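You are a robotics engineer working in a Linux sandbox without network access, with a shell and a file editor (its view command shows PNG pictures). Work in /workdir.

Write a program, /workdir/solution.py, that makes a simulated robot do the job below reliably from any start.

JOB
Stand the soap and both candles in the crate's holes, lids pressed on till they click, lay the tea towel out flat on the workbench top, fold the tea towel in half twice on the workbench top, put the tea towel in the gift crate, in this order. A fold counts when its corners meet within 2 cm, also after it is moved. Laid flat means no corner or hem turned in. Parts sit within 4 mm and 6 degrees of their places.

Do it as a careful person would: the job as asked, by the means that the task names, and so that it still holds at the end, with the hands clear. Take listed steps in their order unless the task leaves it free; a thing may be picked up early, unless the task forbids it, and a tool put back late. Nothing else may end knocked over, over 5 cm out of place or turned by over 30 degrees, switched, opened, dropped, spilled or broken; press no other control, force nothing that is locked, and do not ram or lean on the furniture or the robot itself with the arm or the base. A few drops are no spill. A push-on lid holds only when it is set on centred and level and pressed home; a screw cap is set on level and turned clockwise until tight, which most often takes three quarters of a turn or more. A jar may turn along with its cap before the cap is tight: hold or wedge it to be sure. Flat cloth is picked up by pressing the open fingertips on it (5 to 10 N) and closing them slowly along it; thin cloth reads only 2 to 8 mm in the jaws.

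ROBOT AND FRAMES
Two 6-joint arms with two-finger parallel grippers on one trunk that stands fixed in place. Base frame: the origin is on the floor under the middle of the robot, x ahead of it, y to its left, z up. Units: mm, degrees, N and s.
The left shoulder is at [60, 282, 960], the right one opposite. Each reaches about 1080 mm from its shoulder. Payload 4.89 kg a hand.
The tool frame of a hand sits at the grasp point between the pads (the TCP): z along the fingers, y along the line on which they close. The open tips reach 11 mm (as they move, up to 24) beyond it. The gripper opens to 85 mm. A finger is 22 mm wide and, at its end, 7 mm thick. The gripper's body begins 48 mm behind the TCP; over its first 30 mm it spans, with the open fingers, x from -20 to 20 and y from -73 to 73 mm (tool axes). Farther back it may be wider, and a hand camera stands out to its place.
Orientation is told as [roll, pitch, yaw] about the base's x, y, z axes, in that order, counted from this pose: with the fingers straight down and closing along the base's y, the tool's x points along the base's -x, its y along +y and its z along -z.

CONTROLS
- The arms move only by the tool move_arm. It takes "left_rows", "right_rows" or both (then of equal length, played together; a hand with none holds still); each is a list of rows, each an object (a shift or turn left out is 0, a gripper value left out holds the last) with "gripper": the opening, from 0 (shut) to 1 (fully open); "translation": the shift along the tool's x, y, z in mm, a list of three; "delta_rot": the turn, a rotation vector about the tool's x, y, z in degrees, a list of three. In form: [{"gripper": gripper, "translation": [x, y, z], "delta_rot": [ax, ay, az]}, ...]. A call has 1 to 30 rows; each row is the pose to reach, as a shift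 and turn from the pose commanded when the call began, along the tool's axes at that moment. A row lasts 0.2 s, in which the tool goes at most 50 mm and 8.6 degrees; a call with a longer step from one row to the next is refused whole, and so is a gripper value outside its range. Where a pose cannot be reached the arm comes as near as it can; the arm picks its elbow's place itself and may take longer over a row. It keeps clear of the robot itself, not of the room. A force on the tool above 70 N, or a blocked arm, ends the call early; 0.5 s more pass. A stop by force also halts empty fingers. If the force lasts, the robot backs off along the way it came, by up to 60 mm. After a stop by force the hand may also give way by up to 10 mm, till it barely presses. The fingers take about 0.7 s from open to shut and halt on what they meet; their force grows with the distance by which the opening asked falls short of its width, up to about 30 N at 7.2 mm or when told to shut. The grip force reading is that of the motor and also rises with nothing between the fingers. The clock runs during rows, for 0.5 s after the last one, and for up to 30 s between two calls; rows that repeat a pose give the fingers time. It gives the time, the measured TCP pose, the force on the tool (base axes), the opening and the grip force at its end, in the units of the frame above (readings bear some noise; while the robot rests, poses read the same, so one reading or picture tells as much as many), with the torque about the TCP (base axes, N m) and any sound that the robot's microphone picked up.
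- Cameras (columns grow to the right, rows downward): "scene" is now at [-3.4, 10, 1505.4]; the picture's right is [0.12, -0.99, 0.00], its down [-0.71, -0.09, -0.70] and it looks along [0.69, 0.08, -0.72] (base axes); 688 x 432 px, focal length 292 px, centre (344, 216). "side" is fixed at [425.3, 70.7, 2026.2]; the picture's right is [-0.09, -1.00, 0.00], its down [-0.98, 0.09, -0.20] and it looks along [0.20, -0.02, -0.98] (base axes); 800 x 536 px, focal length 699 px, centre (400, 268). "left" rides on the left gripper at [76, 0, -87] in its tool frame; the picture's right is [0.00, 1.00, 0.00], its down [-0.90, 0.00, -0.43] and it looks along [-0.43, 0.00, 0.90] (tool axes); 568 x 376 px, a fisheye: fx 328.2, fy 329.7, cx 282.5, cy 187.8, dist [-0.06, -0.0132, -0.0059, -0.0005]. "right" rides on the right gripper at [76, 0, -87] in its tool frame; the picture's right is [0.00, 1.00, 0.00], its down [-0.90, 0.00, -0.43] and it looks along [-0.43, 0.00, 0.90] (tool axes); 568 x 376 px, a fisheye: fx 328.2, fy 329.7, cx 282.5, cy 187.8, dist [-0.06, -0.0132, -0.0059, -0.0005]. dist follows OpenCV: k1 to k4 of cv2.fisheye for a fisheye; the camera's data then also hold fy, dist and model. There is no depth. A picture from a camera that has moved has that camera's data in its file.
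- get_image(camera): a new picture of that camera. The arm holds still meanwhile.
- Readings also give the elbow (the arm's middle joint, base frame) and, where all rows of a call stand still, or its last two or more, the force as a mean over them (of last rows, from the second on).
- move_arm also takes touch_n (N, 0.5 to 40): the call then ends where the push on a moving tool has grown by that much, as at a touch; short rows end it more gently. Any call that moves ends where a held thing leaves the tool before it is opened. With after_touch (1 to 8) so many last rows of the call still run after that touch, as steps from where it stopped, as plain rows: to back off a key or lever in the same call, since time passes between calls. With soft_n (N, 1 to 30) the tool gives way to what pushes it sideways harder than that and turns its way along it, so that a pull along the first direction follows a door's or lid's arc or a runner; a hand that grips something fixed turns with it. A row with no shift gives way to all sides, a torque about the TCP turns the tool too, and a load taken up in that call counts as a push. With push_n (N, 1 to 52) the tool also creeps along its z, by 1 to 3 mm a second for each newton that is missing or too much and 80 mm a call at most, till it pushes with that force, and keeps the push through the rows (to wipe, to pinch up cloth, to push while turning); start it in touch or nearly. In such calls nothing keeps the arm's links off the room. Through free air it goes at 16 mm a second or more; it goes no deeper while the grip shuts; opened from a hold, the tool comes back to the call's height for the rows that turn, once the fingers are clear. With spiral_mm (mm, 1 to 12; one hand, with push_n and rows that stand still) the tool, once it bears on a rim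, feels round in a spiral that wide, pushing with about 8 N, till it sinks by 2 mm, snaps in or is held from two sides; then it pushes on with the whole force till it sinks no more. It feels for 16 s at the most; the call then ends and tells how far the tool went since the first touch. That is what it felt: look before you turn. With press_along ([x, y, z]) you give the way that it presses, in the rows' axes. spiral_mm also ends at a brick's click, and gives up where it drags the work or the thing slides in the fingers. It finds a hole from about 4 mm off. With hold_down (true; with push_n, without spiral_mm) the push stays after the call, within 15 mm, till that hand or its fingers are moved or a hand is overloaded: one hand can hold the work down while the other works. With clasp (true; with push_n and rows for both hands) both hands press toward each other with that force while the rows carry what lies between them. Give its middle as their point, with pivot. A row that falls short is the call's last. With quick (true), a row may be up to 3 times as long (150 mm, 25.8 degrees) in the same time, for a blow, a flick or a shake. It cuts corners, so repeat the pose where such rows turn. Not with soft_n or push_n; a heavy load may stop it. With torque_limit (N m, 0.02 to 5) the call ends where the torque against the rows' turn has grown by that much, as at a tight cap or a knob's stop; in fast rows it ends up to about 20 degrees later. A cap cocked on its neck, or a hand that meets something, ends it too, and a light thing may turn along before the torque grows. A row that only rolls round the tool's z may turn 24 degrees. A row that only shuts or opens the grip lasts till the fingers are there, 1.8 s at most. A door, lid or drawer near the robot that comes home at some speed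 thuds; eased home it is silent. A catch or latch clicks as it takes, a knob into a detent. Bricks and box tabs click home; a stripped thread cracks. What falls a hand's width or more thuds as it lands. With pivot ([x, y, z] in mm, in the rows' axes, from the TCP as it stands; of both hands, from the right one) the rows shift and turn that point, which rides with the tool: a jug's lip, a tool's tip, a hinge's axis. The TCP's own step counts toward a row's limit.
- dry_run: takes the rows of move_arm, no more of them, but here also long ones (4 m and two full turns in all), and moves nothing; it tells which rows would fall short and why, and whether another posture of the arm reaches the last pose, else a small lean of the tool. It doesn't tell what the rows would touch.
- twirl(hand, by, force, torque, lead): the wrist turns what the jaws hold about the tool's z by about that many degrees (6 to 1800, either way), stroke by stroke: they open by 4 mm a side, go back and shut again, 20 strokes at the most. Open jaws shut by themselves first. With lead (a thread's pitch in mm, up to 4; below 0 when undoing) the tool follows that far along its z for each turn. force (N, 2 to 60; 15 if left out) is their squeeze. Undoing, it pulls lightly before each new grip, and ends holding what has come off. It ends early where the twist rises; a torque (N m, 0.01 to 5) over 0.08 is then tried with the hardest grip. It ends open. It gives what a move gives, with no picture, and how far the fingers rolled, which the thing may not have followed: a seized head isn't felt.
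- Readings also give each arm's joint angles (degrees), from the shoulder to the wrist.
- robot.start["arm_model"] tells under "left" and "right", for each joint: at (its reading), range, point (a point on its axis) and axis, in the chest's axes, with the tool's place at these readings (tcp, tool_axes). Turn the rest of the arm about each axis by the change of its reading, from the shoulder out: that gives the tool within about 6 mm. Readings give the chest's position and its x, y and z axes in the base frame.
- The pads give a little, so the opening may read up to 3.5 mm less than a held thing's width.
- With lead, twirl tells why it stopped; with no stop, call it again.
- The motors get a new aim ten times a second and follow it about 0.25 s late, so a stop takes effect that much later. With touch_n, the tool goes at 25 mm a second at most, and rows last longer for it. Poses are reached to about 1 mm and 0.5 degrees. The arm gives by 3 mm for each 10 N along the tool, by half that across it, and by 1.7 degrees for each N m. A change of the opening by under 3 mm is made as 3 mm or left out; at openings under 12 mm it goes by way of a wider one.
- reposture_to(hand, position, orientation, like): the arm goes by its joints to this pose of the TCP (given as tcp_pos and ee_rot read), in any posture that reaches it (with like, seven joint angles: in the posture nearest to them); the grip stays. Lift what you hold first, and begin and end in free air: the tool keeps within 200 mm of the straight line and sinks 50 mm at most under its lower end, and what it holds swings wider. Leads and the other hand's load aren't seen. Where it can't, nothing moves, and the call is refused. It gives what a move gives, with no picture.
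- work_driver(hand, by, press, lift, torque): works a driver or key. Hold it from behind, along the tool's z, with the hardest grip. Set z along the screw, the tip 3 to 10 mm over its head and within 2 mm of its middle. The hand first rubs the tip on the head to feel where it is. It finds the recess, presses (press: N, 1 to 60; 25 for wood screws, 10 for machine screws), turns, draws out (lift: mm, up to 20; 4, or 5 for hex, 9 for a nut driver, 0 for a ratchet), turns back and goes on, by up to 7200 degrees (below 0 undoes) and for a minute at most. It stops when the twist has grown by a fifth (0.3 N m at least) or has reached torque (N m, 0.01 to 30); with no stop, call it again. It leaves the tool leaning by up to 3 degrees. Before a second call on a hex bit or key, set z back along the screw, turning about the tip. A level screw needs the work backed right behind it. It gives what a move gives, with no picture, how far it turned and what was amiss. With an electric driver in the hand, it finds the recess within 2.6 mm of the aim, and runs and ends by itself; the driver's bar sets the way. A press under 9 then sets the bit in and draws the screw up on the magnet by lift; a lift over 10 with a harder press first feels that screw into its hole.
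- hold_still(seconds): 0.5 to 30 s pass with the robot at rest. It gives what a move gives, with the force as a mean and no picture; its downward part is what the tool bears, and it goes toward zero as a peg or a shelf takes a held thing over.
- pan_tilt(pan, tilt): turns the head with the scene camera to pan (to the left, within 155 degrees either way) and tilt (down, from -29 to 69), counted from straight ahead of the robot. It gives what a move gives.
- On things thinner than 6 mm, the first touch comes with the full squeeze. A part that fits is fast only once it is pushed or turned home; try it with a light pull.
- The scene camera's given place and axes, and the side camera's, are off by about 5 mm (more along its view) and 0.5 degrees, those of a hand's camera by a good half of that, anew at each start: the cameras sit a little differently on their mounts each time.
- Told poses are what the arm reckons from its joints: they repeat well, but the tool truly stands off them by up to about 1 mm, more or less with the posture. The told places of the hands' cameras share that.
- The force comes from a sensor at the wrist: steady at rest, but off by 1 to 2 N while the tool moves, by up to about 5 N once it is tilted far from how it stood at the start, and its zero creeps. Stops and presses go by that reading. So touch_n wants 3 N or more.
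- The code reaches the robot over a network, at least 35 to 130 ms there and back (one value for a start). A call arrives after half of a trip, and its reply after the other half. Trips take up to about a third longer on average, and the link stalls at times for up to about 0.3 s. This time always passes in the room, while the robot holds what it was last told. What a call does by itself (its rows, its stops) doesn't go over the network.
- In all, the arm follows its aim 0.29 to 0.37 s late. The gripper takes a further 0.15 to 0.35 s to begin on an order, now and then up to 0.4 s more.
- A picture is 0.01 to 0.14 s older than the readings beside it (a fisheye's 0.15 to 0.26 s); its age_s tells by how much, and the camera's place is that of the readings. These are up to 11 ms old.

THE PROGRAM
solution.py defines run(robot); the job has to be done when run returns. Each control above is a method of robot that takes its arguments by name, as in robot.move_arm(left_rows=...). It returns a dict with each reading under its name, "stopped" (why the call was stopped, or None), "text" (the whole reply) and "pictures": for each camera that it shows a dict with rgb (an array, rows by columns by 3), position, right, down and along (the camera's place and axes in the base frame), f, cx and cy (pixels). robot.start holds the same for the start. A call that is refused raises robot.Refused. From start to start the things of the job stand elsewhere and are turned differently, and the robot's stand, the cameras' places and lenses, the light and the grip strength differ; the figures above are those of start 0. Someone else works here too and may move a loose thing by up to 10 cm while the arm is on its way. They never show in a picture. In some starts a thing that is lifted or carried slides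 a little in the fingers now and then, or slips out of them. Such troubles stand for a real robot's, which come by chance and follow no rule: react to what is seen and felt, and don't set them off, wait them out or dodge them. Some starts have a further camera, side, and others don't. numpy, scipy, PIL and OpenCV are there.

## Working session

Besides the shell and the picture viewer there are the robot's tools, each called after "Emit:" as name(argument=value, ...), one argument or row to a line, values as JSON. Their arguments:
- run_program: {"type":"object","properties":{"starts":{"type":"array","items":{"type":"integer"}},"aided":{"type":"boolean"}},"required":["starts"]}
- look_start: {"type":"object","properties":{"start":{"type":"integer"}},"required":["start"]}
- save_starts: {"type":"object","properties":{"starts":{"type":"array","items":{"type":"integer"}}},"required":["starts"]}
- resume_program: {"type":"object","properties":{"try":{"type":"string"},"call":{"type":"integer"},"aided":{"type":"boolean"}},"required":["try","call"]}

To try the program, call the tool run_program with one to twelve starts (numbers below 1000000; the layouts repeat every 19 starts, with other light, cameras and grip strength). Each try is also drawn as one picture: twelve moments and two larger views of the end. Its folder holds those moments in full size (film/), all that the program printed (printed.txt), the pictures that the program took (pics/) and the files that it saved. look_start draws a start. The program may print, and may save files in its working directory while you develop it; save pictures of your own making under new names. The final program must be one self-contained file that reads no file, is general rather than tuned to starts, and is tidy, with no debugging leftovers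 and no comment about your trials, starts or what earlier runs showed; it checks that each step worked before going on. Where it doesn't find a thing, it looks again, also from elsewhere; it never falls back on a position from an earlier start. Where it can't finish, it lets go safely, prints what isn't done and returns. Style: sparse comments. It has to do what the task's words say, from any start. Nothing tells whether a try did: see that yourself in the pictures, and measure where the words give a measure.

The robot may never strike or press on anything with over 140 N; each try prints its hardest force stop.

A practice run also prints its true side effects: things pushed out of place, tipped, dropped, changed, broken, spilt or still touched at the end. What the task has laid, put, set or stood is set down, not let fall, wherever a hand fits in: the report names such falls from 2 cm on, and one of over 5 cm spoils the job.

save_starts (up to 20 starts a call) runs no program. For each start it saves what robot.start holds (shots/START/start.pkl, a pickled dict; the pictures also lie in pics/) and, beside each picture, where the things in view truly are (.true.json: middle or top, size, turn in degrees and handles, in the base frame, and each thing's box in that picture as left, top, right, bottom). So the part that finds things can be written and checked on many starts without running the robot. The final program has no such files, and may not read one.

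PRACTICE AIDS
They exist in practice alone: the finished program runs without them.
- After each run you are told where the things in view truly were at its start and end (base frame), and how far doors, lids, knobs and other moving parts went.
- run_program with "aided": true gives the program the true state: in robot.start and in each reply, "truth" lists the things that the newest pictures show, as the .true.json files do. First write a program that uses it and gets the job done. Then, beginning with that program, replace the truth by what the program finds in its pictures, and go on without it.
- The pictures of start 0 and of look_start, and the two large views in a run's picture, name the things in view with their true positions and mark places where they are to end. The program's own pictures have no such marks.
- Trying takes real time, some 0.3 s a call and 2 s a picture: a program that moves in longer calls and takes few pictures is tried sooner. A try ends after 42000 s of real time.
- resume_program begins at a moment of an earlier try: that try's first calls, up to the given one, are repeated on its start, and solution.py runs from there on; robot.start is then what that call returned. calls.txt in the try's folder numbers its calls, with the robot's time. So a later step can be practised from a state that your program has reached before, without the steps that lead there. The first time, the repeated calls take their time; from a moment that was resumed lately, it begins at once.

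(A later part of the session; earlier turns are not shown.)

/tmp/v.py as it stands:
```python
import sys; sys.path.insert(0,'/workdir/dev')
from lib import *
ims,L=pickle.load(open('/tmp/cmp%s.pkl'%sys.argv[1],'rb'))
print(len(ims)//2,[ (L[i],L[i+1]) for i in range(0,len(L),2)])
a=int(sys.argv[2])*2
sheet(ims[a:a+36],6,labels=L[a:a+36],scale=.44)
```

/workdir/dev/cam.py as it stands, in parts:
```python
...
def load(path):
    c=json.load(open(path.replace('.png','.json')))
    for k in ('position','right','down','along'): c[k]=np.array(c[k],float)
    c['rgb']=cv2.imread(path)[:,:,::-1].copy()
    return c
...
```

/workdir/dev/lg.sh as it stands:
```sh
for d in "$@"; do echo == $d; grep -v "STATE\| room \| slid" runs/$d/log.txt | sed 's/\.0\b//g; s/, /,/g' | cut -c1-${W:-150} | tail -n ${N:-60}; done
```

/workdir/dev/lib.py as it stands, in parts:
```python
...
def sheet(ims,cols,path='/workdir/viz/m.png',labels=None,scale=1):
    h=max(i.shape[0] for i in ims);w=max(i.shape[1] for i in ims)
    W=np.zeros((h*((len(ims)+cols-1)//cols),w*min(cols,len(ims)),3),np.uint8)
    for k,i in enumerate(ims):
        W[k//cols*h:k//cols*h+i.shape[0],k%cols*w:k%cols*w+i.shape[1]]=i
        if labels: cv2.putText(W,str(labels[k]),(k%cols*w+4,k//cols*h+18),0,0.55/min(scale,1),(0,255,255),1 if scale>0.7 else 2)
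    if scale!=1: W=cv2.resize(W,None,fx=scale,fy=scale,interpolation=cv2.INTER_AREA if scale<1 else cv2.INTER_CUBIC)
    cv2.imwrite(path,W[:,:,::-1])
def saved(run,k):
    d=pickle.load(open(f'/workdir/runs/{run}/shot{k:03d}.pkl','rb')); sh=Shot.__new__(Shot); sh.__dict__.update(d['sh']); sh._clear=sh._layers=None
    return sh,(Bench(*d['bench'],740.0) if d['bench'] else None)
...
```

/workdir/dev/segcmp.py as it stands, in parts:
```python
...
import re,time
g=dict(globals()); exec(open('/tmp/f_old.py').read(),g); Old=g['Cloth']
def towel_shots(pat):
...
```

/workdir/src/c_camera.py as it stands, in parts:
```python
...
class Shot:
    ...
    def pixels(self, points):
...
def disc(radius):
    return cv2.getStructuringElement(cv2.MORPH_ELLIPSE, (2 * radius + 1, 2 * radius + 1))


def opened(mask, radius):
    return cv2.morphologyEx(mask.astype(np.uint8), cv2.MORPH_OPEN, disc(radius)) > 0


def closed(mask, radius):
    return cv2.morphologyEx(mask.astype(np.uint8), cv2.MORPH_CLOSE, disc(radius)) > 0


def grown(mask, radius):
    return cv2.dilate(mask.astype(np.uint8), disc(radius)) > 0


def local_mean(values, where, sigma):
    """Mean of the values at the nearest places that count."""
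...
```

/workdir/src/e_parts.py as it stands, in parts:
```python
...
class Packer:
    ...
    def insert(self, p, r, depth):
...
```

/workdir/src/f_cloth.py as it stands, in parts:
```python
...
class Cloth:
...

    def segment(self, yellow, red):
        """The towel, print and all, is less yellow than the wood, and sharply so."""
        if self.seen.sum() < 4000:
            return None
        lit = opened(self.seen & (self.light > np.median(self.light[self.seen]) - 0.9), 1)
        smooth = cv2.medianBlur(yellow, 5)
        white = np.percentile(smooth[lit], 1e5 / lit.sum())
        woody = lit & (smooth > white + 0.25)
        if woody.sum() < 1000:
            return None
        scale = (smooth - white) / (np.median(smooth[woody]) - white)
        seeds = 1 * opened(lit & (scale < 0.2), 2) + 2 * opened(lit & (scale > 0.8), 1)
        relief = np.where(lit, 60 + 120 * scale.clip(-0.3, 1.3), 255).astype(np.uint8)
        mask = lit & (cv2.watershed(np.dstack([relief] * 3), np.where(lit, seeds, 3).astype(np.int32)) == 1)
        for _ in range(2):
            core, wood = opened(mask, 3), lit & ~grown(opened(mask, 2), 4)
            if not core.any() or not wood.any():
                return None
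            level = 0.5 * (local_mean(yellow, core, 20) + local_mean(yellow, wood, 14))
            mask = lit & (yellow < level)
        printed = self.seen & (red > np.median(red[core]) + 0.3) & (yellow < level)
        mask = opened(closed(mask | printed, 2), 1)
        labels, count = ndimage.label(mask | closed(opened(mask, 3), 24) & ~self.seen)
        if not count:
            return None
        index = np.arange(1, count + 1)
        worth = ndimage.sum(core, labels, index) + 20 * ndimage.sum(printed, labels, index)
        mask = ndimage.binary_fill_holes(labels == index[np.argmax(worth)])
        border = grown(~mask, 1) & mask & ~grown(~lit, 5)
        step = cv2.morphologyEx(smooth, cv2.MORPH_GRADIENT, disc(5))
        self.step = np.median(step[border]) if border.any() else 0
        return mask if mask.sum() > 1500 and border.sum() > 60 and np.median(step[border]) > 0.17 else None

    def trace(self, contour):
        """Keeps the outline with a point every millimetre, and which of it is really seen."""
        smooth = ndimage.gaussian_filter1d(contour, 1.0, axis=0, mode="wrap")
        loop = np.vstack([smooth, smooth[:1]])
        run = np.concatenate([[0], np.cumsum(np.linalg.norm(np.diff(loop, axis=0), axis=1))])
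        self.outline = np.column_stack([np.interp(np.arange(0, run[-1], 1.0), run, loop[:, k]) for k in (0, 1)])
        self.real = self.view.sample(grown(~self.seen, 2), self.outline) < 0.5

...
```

View /workdir/viz/m.png

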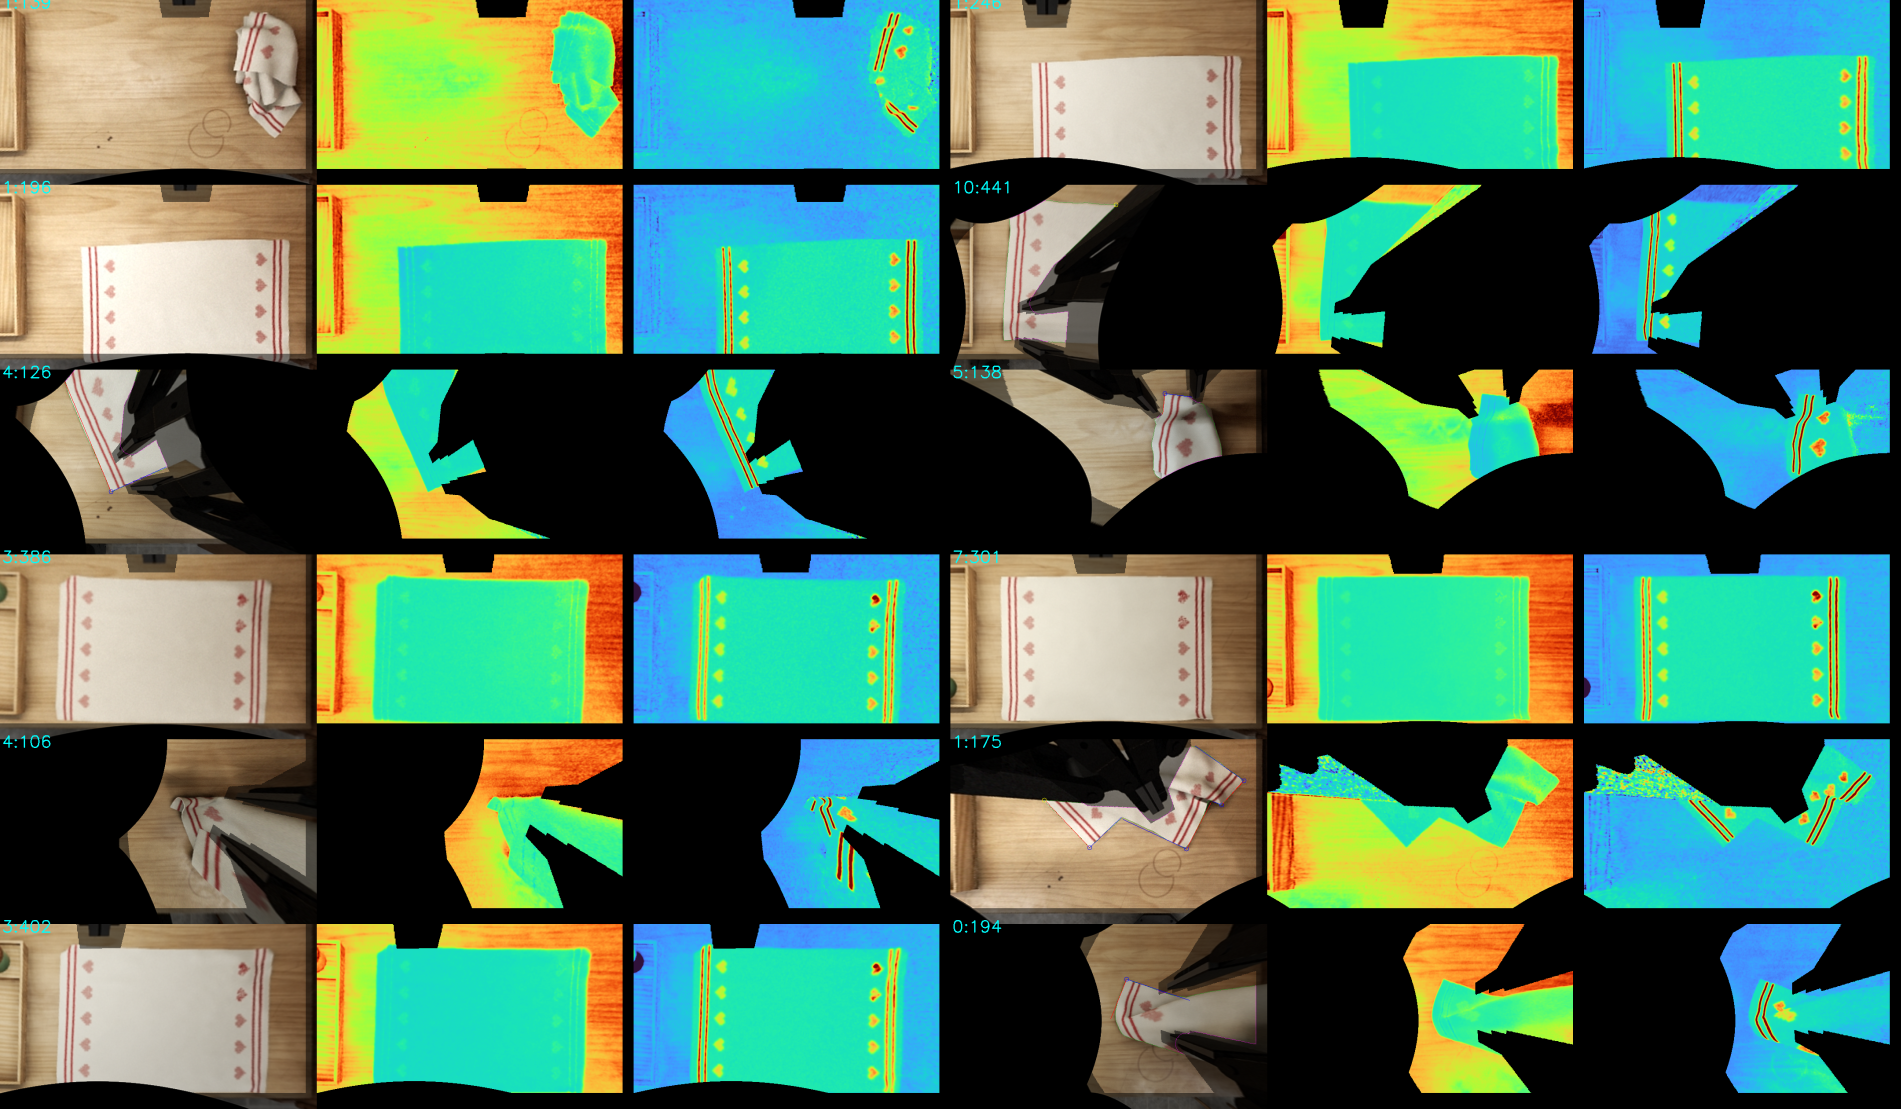

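```bash
cd /workdir; cp src/f_cloth.py /tmp/f_mid.py; python3 - <<'E'
import re
s=open('src/f_cloth.py').read()
a=s.index('    def segment(self'); b=s.index('    def trace(self')
new='''    def segment(self, yellow, red):
        """The towel is found by its red print; print and all, it is less yellow than the wood."""
        if self.seen.sum() < 3000:
            return None
        lit = opened(self.seen & (self.light > np.median(self.light[self.seen]) - 0.9), 1)
        ink = cv2.morphologyEx(np.where(lit, red - yellow, np.float32(9)), cv2.MORPH_TOPHAT, disc(12))
        printed = opened(~grown(~lit, 2) & (ink > 0.2), 1)
        if printed.sum() < 100:
            return None
        smooth = cv2.medianBlur(yellow, 5)
        white = np.median(smooth[lit & grown(printed, 4)])
        woody = lit & (smooth > white + 0.2)
        if woody.sum() < 500:
            return None
        scale = (smooth - white) / (np.median(smooth[woody]) - white)
        pale = opened(lit & (scale < 0.25), 2)
        seeds = 1 * ndimage.binary_propagation(pale & grown(printed, 4), mask=pale) + 2 * opened(lit & (scale > 0.8), 1)
        relief = np.where(lit, 60 + 120 * scale.clip(-0.3, 1.3), 255).astype(np.uint8)
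        mask = lit & (cv2.watershed(np.dstack([relief] * 3), np.where(lit, seeds, 3).astype(np.int32)) == 1)
        for _ in range(2):
            core, wood = opened(mask, 3), lit & ~grown(opened(mask, 2), 4)
            if not core.any() or not wood.any():
                return None
            mask = lit & (yellow < 0.5 * (local_mean(yellow, core, 20) + local_mean(yellow, wood, 14)))
        mask = opened(closed(mask | printed, 2), 1)
        labels, _ = ndimage.label(mask | closed(opened(mask, 3), 24) & ~self.seen)
        mask = ndimage.binary_fill_holes(labels == np.argmax(np.bincount(labels[printed])))
        return mask if mask.sum() > 1500 else None

'''
s=s[:a]+new+s[b:]
open('src/f_cloth.py','w').write(s)
E
cd dev; sed -i "s#/tmp/f_old.py#'+os.environ.get('OLD','/tmp/f_old.py')+'#" segcmp.py; sed -i "s#open(''+os#open(os#; s#py')+'')#py'))#" segcmp.py; head -4 segcmp.py
(OLD=/tmp/f_mid.py python3 segcmp.py '031_start[0-4]' a & OLD=/tmp/f_mid.py python3 segcmp.py '031_start[5-9]' b; wait); OLD=/tmp/f_mid.py python3 segcmp.py '031_start1?' c
```

```text
from lib import *
import re,time
g=dict(globals()); exec(open(os.environ.get('OLD','/tmp/f_old.py')).read(),g); Old=g['Cloth']
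def towel_shots(pat):
212 19 71.18574571609497 {(True, True): 148, (False, False): 54, (False, True): 10} [0.0, 0.0, 0.0, 0.0, 0.0, 0.0, 0.0, 0.0, 0.0, 0.0] [0.0, 0.0, 0.0, 0.0, 0.0, 0.0, 0.0, 0.0, 0.0, 0.0]
269 34 92.34401297569275 {(True, True): 204, (False, True): 18, (True, False): 4, (False, False): 43} [0.0, 0.0, 0.0, 0.0, 0.0, 0.0, 0.0, 0.0, 0.0, 0.0] [0.0, 0.0, 0.0, 0.0, 0.0, 0.0, 0.0, 0.0, 0.0, 0.0]
143 19 46.657540798187256 {(True, True): 92, (False, True): 18, (False, False): 33} [0.0, 0.0, 0.0, 0.0, 0.0, 0.0, 0.0, 0.0, 0.0, 0.0] [0.0, 0.0, 0.0, 0.0, 0.0, 0.0, 0.0, 0.0, 0.0, 0.0]
```

```bash
cd /workdir/dev; python3 /tmp/v.py a 0; cp ../viz/m.png ../viz/m1.png;  python3 /tmp/v.py b 0; cp ../viz/m.png ../viz/m2.png; python3 /tmp/v.py b 18
```

```text
19 [('1 131', '0.00'), ('1 139', '0.00'), ('1 142', '0.00'), ('1 204', '0.00'), ('1 212', '0.00'), ('1 218', '0.00'), ('1 227', '0.00'), ('1 240', '0.00'), ('1 246', '0.00'), ('1 256', '0.00'), ('1 279', '0.00'), ('1 289', '0.00'), ('1 313', '0.00'), ('3 449', '0.00'), ('3 459', '0.00'), ('4 106', '0.00'), ('4 275', '0.00'), ('4 278', '0.00'), ('4 466', '0.00')]
34 [('5 161', '0.00'), ('5 174', '0.00'), ('5 177', '0.00'), ('5 211', '0.00'), ('5 221', '0.00'), ('5 224', '0.00'), ('5 230', '0.00'), ('5 250', '0.00'), ('5 256', '0.00'), ('5 274', '0.00'), ('5 311', '0.00'), ('5 337', '0.00'), ('5 355', '0.00'), ('5 384', '0.00'), ('6 109', '0.00'), ('6 195', '0.00'), ('6 197', '0.00'), ('6 203', '0.00'), ('6 310', '0.00'), ('6 335', '0.00'), ('7 135', '0.00'), ('7 169', '0.00'), ('7 257', '0.00'), ('7 304', '0.00'), ('7 363', '0.00'), ('7 456', '0.00'), ('7 601', '0.00'), ('7 603', '0.00'), ('7 664', '0.00'), ('7 667', '0.00'), ('7 669', '0.00'), ('8 113', '0.00'), ('8 115', '0.00'), ('9 118', '0.00')]
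34 [('5 161', '0.00'), ('5 174', '0.00'), ('5 177', '0.00'), ('5 211', '0.00'), ('5 221', '0.00'), ('5 224', '0.00'), ('5 230', '0.00'), ('5 250', '0.00'), ('5 256', '0.00'), ('5 274', '0.00'), ('5 311', '0.00'), ('5 337', '0.00'), ('5 355', '0.00'), ('5 384', '0.00'), ('6 109', '0.00'), ('6 195', '0.00'), ('6 197', '0.00'), ('6 203', '0.00'), ('6 310', '0.00'), ('6 335', '0.00'), ('7 135', '0.00'), ('7 169', '0.00'), ('7 257', '0.00'), ('7 304', '0.00'), ('7 363', '0.00'), ('7 456', '0.00'), ('7 601', '0.00'), ('7 603', '0.00'), ('7 664', '0.00'), ('7 667', '0.00'), ('7 669', '0.00'), ('8 113', '0.00'), ('8 115', '0.00'), ('9 118', '0.00')]
```

View /workdir/viz/m1.png

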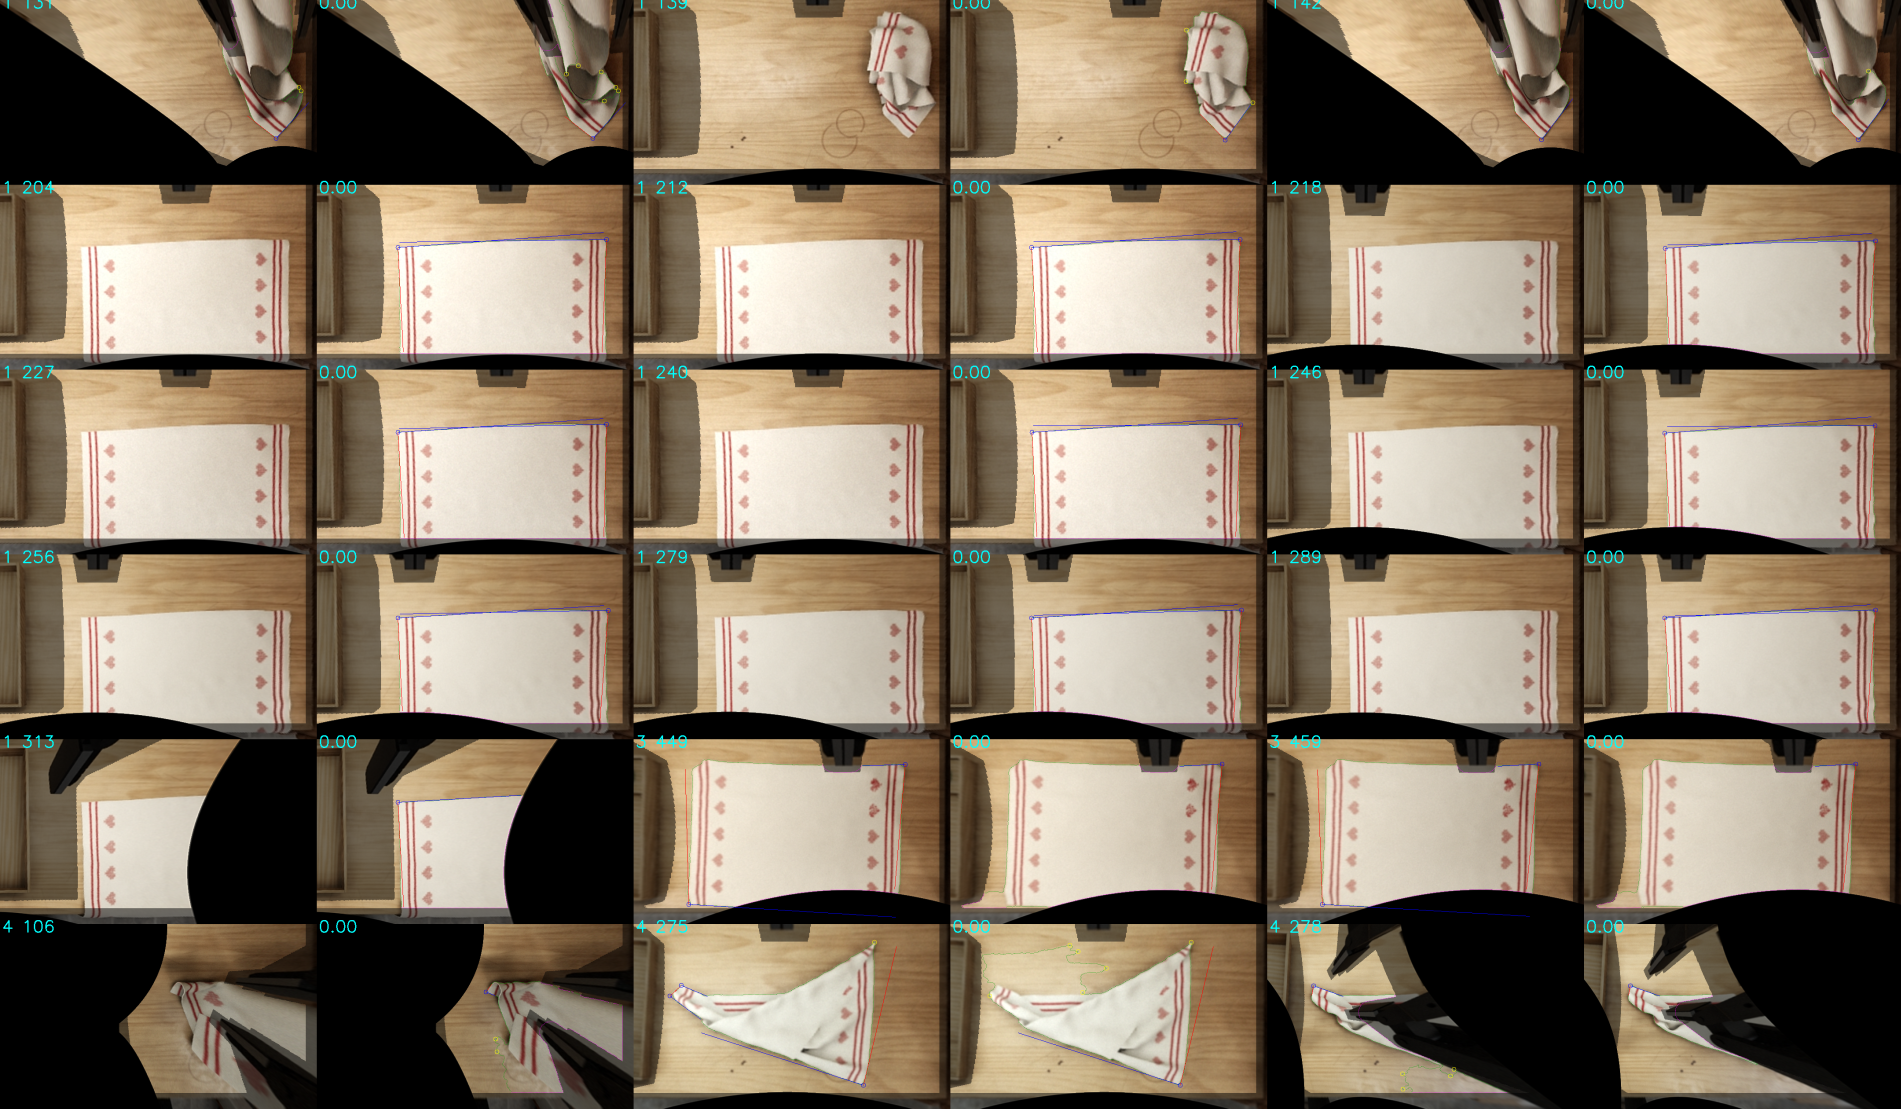

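View /workdir/viz/m2.png

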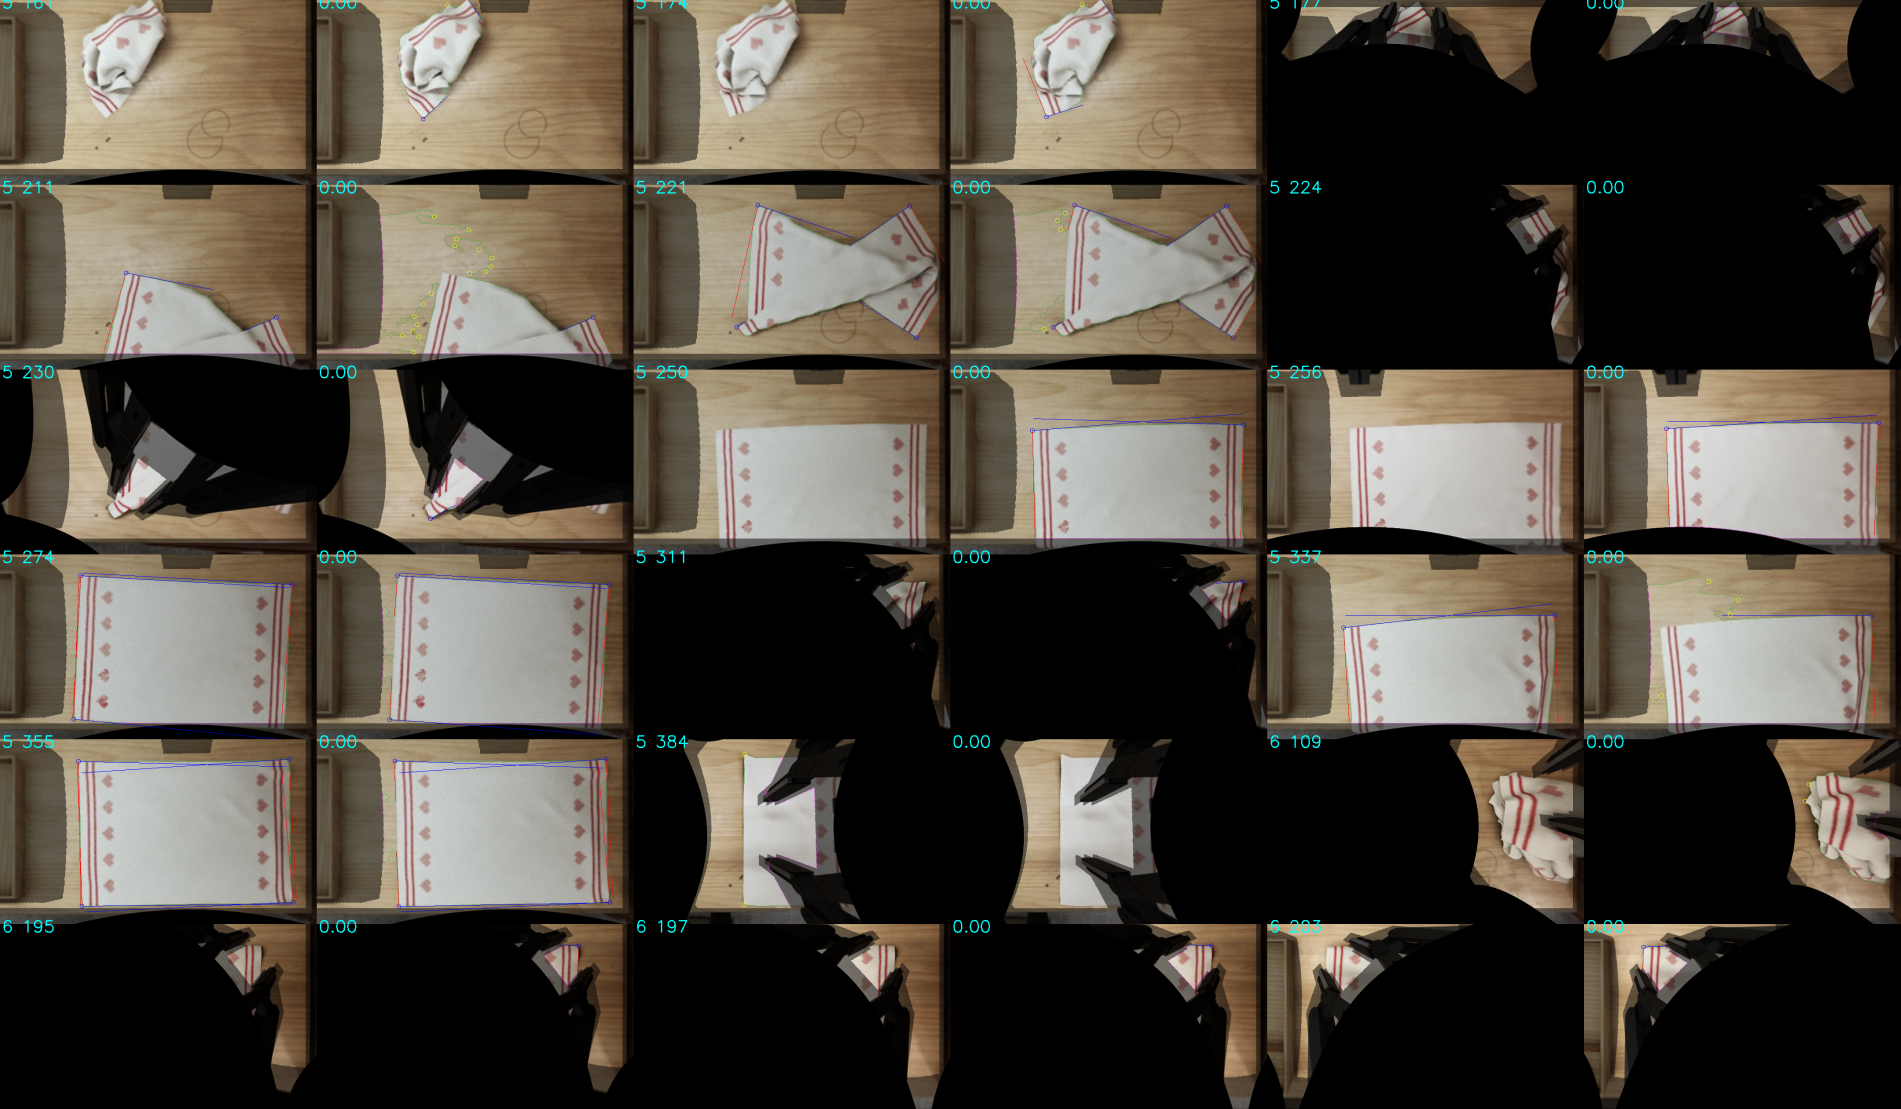

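```bash
cd /workdir; python3 - <<'E'
s=open('src/f_cloth.py').read()
a=s.index('        smooth = cv2.medianBlur(yellow, 5)'); b=s.index('        mask = lit & (cv2.watershed')
new='''        smooth, beside = cv2.medianBlur(yellow, 5), lit & grown(printed, 4)
        tan = smooth - local_mean(smooth, beside, 40)
        pale = opened(lit & (tan < 0.025), 2)
        seeds = 1 * ndimage.binary_propagation(pale & beside, mask=pale) + 2 * opened(lit & (tan > 0.17), 1)
        relief = np.where(lit, 60 + 400 * tan.clip(-0.1, 0.4), 255).astype(np.uint8)
'''
s=s[:a]+new+s[b:]
open('src/f_cloth.py','w').write(s)
E
cd dev; (OLD=/tmp/f_mid.py python3 segcmp.py '031_start[0-4]' a & OLD=/tmp/f_mid.py python3 segcmp.py '031_start[5-9]' b; wait); OLD=/tmp/f_mid.py python3 segcmp.py '031_start1?' c
cat > /tmp/v.py <<'E'
import sys; sys.path.insert(0,'/workdir/dev')
from lib import *
ims=[];L=[]
for t in 'abc':
    i,l=pickle.load(open('/tmp/cmp%s.pkl'%t,'rb')); ims+=i[1::2];L+=l[::2]
print(len(ims))
a=int(sys.argv[1])
sheet(ims[a:a+56],7,labels=L[a:a+56],scale=.39)
E
python3 /tmp/v.py 0
```

```text
212 18 71.26020979881287 {(True, True): 148, (False, False): 54, (False, True): 10} [0.0, 0.0, 0.0, 0.0, 0.0, 0.0, 0.0, 0.0, 0.0, 0.0] [0.0, 0.0, 0.0, 0.0, 0.0, 0.0, 0.0, 0.0, 0.0, 0.0]
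269 26 91.62171769142151 {(True, True): 204, (False, True): 18, (True, False): 4, (False, False): 43} [0.0, 0.0, 0.0, 0.0, 0.0, 0.0, 0.0, 0.0, 0.0, 0.0] [0.0, 0.0, 0.0, 0.0, 0.0, 0.0, 0.0, 0.0, 0.0, 0.0]
143 18 48.13864016532898 {(True, True): 92, (False, True): 18, (False, False): 33} [0.0, 0.0, 0.0, 0.0, 0.0, 0.0, 0.0, 0.0, 0.0, 0.0] [0.0, 0.0, 0.0, 0.0, 0.0, 0.0, 0.0, 0.0, 0.0, 0.0]
62
```

View /workdir/viz/m.png

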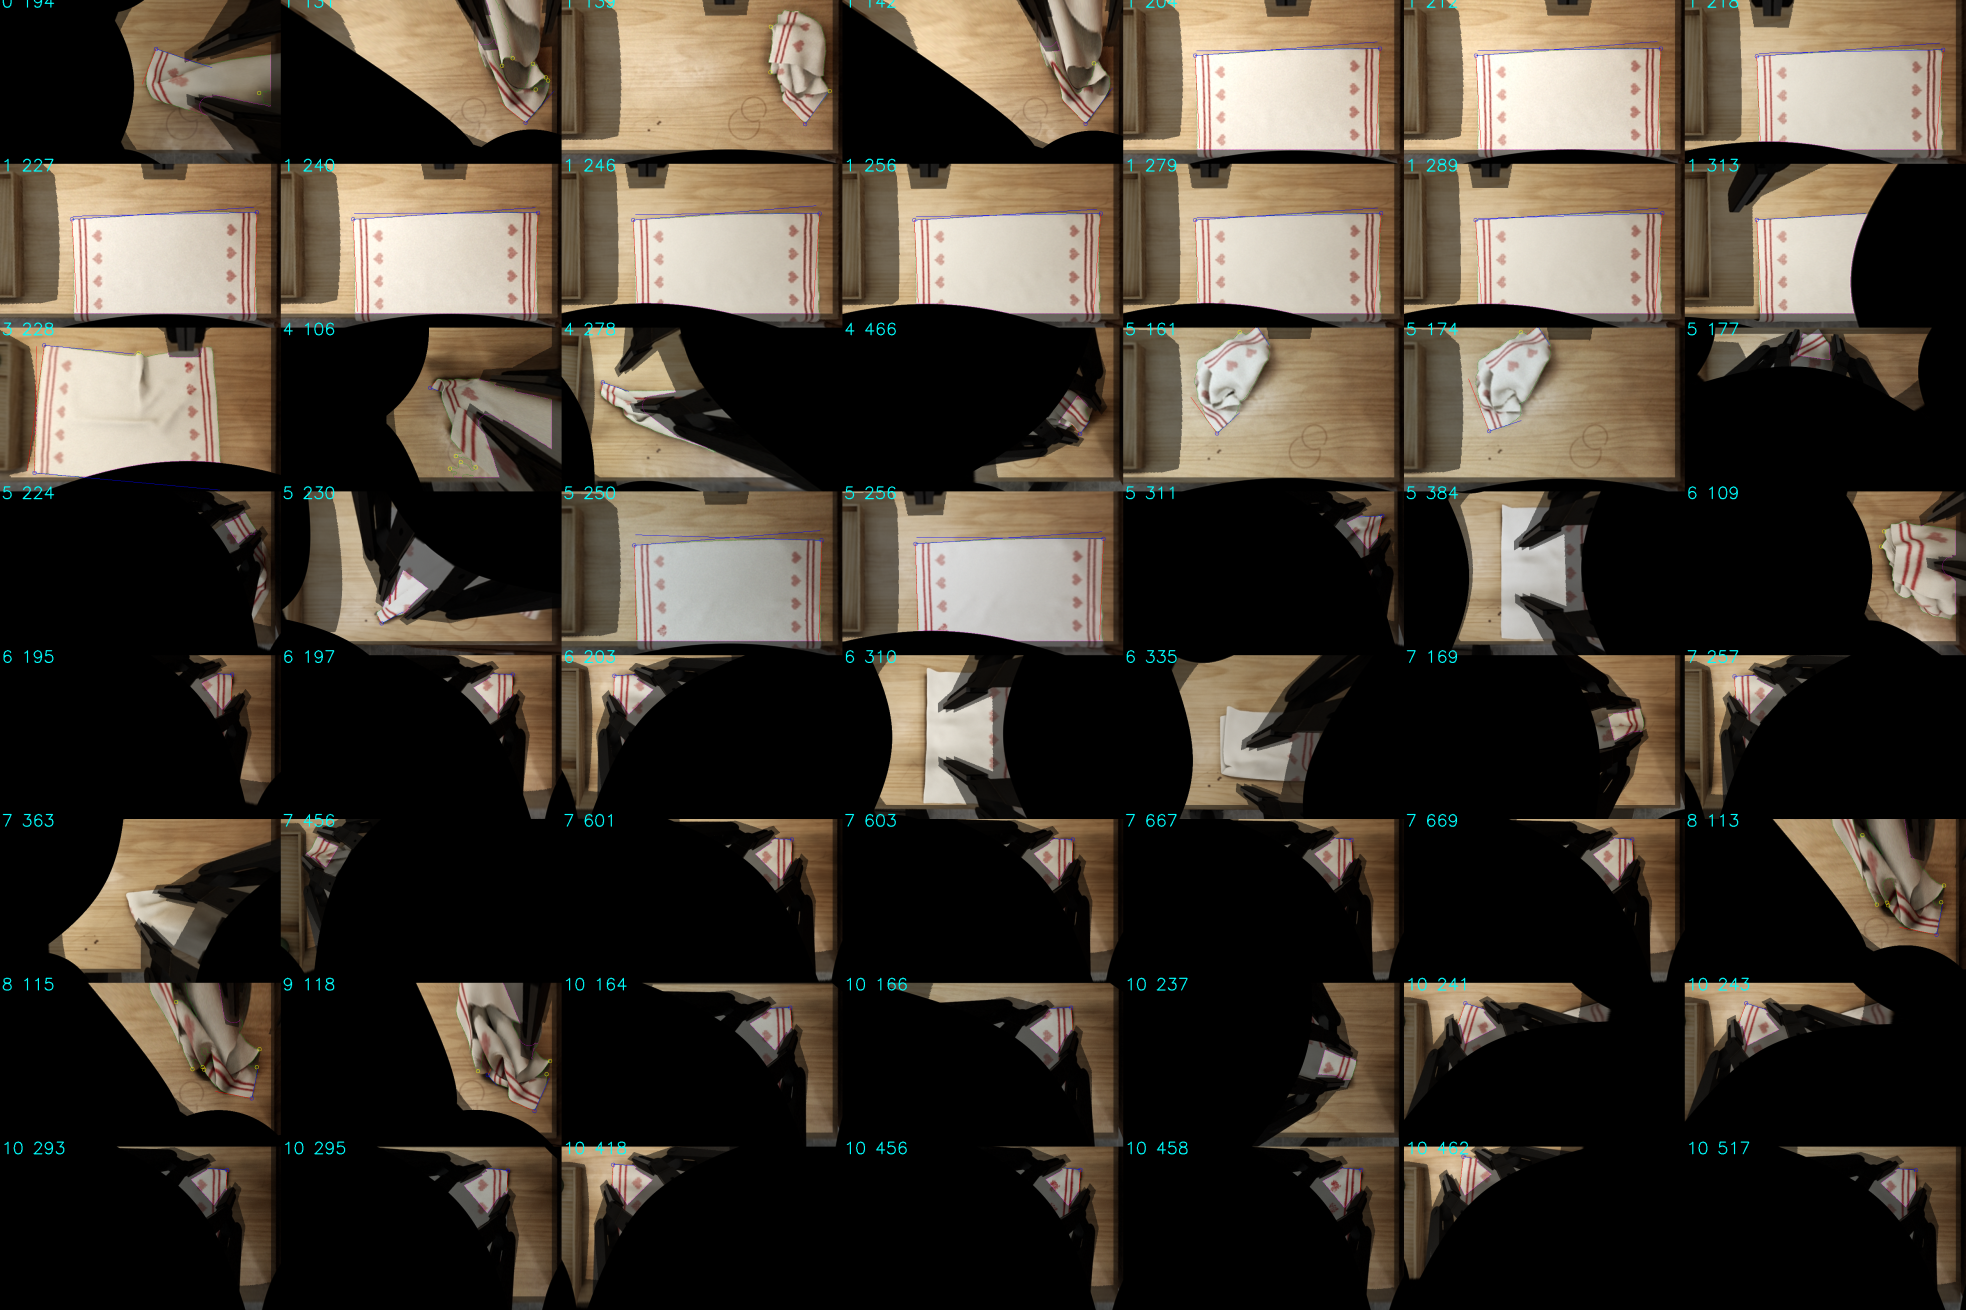

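```bash
cd /workdir; ls runs/031_start6 | grep -v "^shot\|^v[0-9]"; N=32 W=190 bash dev/lg.sh 031_start6; N=22 W=190 bash dev/lg.sh 031_start5; cat runs/031_start6/printed.txt | tail -5
```

```text
calls.txt
film
film.png
log.txt
pics
printed.txt
solution.py
== 031_start6
635 c275 TW survey [[12,120,1],[-2,592,1],[324,606,2],[336,130,11]] 1 11
635 c275 draw back [[308,586.5],[317,590.5]] [[318.2,149.2],[318.8,145.2]]
644 c279 wiped [[0.1,-1.1,1.6],[0.4,-0,2.7]] [[-1,-2,4],[2,3,4]]
653 c284 TW survey [[14,122,1],[6,596,1],[332,606,1],[336,130,11]] 1 11
653 c284 frame [15.2,119.2] [325.2,480,329,477.8] skew 6.4 stray 2 blunt 3.1
664 c286 line 1 (180,0) (10,-10) (36,35,(20,-10))
683 c292 TW pinch [[26,122,1],[20,596,1],[346,582,1],[348,150,11]] 1 18
694 c295 TW pinch [[16,140,1],[8,568,1],[334,582,1],[340,148,11]] 0.9 18
694 c295 pinched {'left': 2.7,'right': 2.7} [[1,-0,4],[-0,0,4]]
703 c298 TW hung [[14,204,25],[20,216,18],[342,238,23],[326,190,25]] 0.1 255
703 c298 [2.7,2.4]
710 c300 TW down [[12,256,4],[18,256,2],[344,264,5],[336,256,11]] 0.5 25
724 c306 TW survey [[12,256,4],[18,256,2],[344,264,5],[336,256,11]] 0.5 15
724 c306 frame [17.7,251.9] [329,241.9,325.5,242] skew 3.6 stray 4.8 blunt 7.5
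728 c308 line 90 (0,0) (0,0) (0,35,(0,0))
748 c315 TW pinch [[16,284,4],[22,282,2],[342,282,5],[332,276,12]] 0.4 34
762 c318 TW pinch [[54,260,4],[58,260,2],[310,264,5],[294,258,11]] 0.4 36
762 c318 pinched {'left': 5.1,'right': 5.1} [[-1,-0,14],[0,0,14]]
768 c320 TW hung [[274,218,29],[282,220,27],[310,218,29],[316,210,53]] 0.1 189
768 c320 [4.8,5.1]
774 c322 TW down [[226,216,1],[234,220,1],[236,216,6],[214,208,15]] 0.2 34
788 c328 TW survey [[226,218,1],[236,220,1],[236,216,6],[216,208,15]] 0.3 29
788 c328 frame [64.5,214.3] [175.5,249.8,163.6,235.7] skew 0.8 stray 8.6 blunt 10.6
788 c328 bring [0,0]
799 c333 line 87 (0,0) (0,0) (36,0,(0,0))
810 c339 TW pinch [[224,218,1],[232,220,1],[234,216,6],[214,210,16]] 0.2 32
816 c342 TW pinch [[228,216,1],[236,220,1],[240,216,7],[220,212,17]] 0.2 36
816 c342 pinched {'left': 4.8,'right': 6.5} [[31,-2,9],[31,-1,9]]
828 c345 TW hung [[330,688,71],[330,688,75],[350,688,81],[350,688,107]] 0.1 228
828 c345 [4.8,4.4]
833 c347 TW down [[304,682,7],[310,684,7],[318,686,12],[298,684,21]] 0.2 50
848 c353 TW packed [[304,682,7],[312,684,7],[318,686,13],[300,684,21]] 0.2 37
== 031_start5
797 c351 wiped [[0.8,-1.3,1.5],[0.5,-0.9,2.4]] [[-1,-2,4],[-1,3,5]]
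807 c356 TW survey [[340,518,4],[346,46,1],[22,38,1],[14,512,1]] 1 7
807 c356 frame [17.6,37.1] [323.4,479.5,328.2,476.2] skew 3.9 stray 3.2 blunt 2
814 c358 line -179 (0,180) (-10,10) (24,35,(-10,20))
832 c365 TW pinch [[328,518,4],[336,46,2],[10,56,1],[2,490,1]] 1 17
841 c368 TW pinch [[340,498,2],[348,66,1],[22,54,1],[14,492,1]] 0.9 18
841 c368 pinched {'left': 2.8,'right': 4.8} [[0,-0,4],[1,0,3]]
851 c371 TW hung [[352,182,26],[346,174,26],[24,152,20],[28,174,19]] 0.1 260
851 c371 [2.8,2.8]
859 c374 TW down [[346,218,1],[344,216,3],[18,214,4],[20,216,2]] 0.5 26
872 c380 TW survey [[346,218,1],[344,216,3],[18,214,4],[20,216,2]] 0.5 10
872 c380 frame [14.7,211.1] [332.7,241,329.4,239.2] skew 2.6 stray 4.1 blunt 9.5
876 c382 line 91 (0,0) (0,0) (0,35,(0,0))
892 c388 TW pinch [[346,240,1],[344,236,3],[20,236,4],[22,238,2]] 0.5 33
899 c391 TW pinch [[314,222,1],[310,220,3],[54,216,3],[58,218,1]] 0.4 34
899 c391 pinched {'left': 6,'right': 4.8} [[1,-1,13],[1,1,14]]
905 c393 TW hung [[298,218,28],[314,218,34],[286,210,30],[292,216,26]] 0.1 191
905 c393 [3.6,4.8]
910 c395 TW down [[236,218,3],[234,216,10],[220,208,5],[234,214,1]] 0.2 38
924 c401 TW survey [[236,218,3],[236,216,9],[220,208,5],[234,214,1]] 0.2 24
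924 c401 frame [67.2,209.3] [169.3,244.6,163,244.4] skew 3.2 stray 6.8 blunt 9.4
924 c401 bring [0,0]
```

```bash
cd /workdir; grep "TW" runs/031_start6/log.txt | sed 's/\.0\b//g; s/, /,/g' | cut -c1-120 | head -40; cat dev/zoom.py; ls runs/031_start6/shot*.pkl | tail -14 | xargs -n1 basename | tr '\n' ' '
```

```text
204 c106 TW survey [[200,78,1],[292,190,1],[170,178,17],[62,18,1]] 0.2 69
231 c118 TW survey [[192,344,3],[266,474,1],[152,478,1],[84,248,1]] 0.2 67
263 c128 TW hang [[178,376,49],[202,238,307],[190,310,567],[204,382,140]] 0.1 586
279 c132 TW trail [[188,364,19],[188,46,162],[182,118,421],[228,130,1]] 0.2 441
326 c148 TW laid [[324,618,71],[122,216,1],[312,52,58],[134,456,1]] 0.4 74
372 c167 TW before [[346,572,338],[328,100,313],[352,98,55],[332,572,57]] 0.1 338
398 c178 TW survey [[-12,566,-64],[-16,112,-48],[226,108,1],[212,576,1]] 0.8 10
429 c193 TW survey [[26,576,1],[32,108,1],[324,104,1],[320,580,1]] 1 9
469 c209 TW trouble [[94,510,1],[152,116,75],[172,166,344],[310,370,1]] 0.4 356
489 c218 TW survey [[90,494,1],[214,122,1],[224,166,22],[310,370,4]] 0.4 50
526 c232 TW hang [[192,308,574],[220,366,126],[128,314,37],[92,256,326]] 0.1 588
542 c236 TW trail [[188,118,406],[230,316,1],[192,340,9],[196,46,152]] 0.2 421
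584 c252 TW before [[352,110,319],[356,550,302],[306,584,74],[352,128,51]] 0.1 340
611 c263 TW survey [[-24,110,-47],[-16,572,-85],[226,602,2],[254,134,15]] 0.8 15
635 c275 TW survey [[12,120,1],[-2,592,1],[324,606,2],[336,130,11]] 1 11
653 c284 TW survey [[14,122,1],[6,596,1],[332,606,1],[336,130,11]] 1 11
683 c292 TW pinch [[26,122,1],[20,596,1],[346,582,1],[348,150,11]] 1 18
694 c295 TW pinch [[16,140,1],[8,568,1],[334,582,1],[340,148,11]] 0.9 18
703 c298 TW hung [[14,204,25],[20,216,18],[342,238,23],[326,190,25]] 0.1 255
710 c300 TW down [[12,256,4],[18,256,2],[344,264,5],[336,256,11]] 0.5 25
724 c306 TW survey [[12,256,4],[18,256,2],[344,264,5],[336,256,11]] 0.5 15
748 c315 TW pinch [[16,284,4],[22,282,2],[342,282,5],[332,276,12]] 0.4 34
762 c318 TW pinch [[54,260,4],[58,260,2],[310,264,5],[294,258,11]] 0.4 36
768 c320 TW hung [[274,218,29],[282,220,27],[310,218,29],[316,210,53]] 0.1 189
774 c322 TW down [[226,216,1],[234,220,1],[236,216,6],[214,208,15]] 0.2 34
788 c328 TW survey [[226,218,1],[236,220,1],[236,216,6],[216,208,15]] 0.3 29
810 c339 TW pinch [[224,218,1],[232,220,1],[234,216,6],[214,210,16]] 0.2 32
816 c342 TW pinch [[228,216,1],[236,220,1],[240,216,7],[220,212,17]] 0.2 36
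828 c345 TW hung [[330,688,71],[330,688,75],[350,688,81],[350,688,107]] 0.1 228
833 c347 TW down [[304,682,7],[310,684,7],[318,686,12],[298,684,21]] 0.2 50
848 c353 TW packed [[304,682,7],[312,684,7],[318,686,13],[300,684,21]] 0.2 37
from lib import *
import re
# zoom.py cols step size run:k,k -> top view round the cloth, with true corners
ims=[];L=[];step=float(sys.argv[2]);S=float(sys.argv[3])
for a in sys.argv[4:]:
    run,ks=a.split(':')
    have=sorted(int(f[-7:-4]) for f in glob.glob(f'/workdir/runs/{run}/shot*.pkl'))
    log=open(f'/workdir/runs/{run}/log.txt').read()
    for k in ks.split(','):
        k=int(k); j=max(h for h in have if h<=k)
        sh,B=saved(run,j)
        m=re.search(r' c%d TW \w+ (\[\[.*\]\])'%k,log)
        marks=np.array(eval(m.group(1)))+[B.front,B.right,740]
        mid=marks[:,:2].mean(0)+[-S/6,S/4]
        v=TopView(sh,mid-S/2,mid+S/2,745,step); im=v.rgb.clip(0,255).astype(np.uint8).copy()
        for i,c in enumerate(marks):
            q=(sh.on_level(sh.pixels(c),745)[:2]-v.low)/step; cv2.drawMarker(im,(int(q[1]),int(q[0])),[(255,0,0),(0,160,0),(0,0,255),(0,200,200)][i],0,7)
        ims.append(np.ascontiguousarray(im[::-1,::-1])); L+=[run[4:]+' %d'%j]
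sheet(ims,int(sys.argv[1]),labels=L)
shot262.pkl shot271.pkl shot274.pkl shot283.pkl shot288.pkl shot305.pkl shot310.pkl shot311.pkl shot327.pkl shot331.pkl shot335.pkl shot352.pkl shot356.pkl shot364.pkl 
```

```bash
cd /workdir/dev; cat > /tmp/z.py <<'E'
import sys; sys.path.insert(0,'/workdir/dev')
from lib import *
ims=[];L=[]
for run,k,p in (('6',262,(254,134,10)),('6',283,(336,130,10)),('6',305,(336,256,10)),('6',327,(216,208,12)),('6',352,(300,684,15)),('5',400,(220,208,5))):
    sh,B=saved('031_start'+run,k)
    u,v=sh.pixels(np.array(p)+[B.front,B.right,740]).astype(int)
    im=cv2.copyMakeBorder(sh.rgb,60,60,60,60,0)[v:v+120,u:u+120]
    ims.append(cv2.resize(im,None,fx=4,fy=4,interpolation=cv2.INTER_CUBIC));L.append(run+' %d'%k)
sheet(ims,3,labels=L)
E
python3 /tmp/z.py
```

```text
(no output)
```

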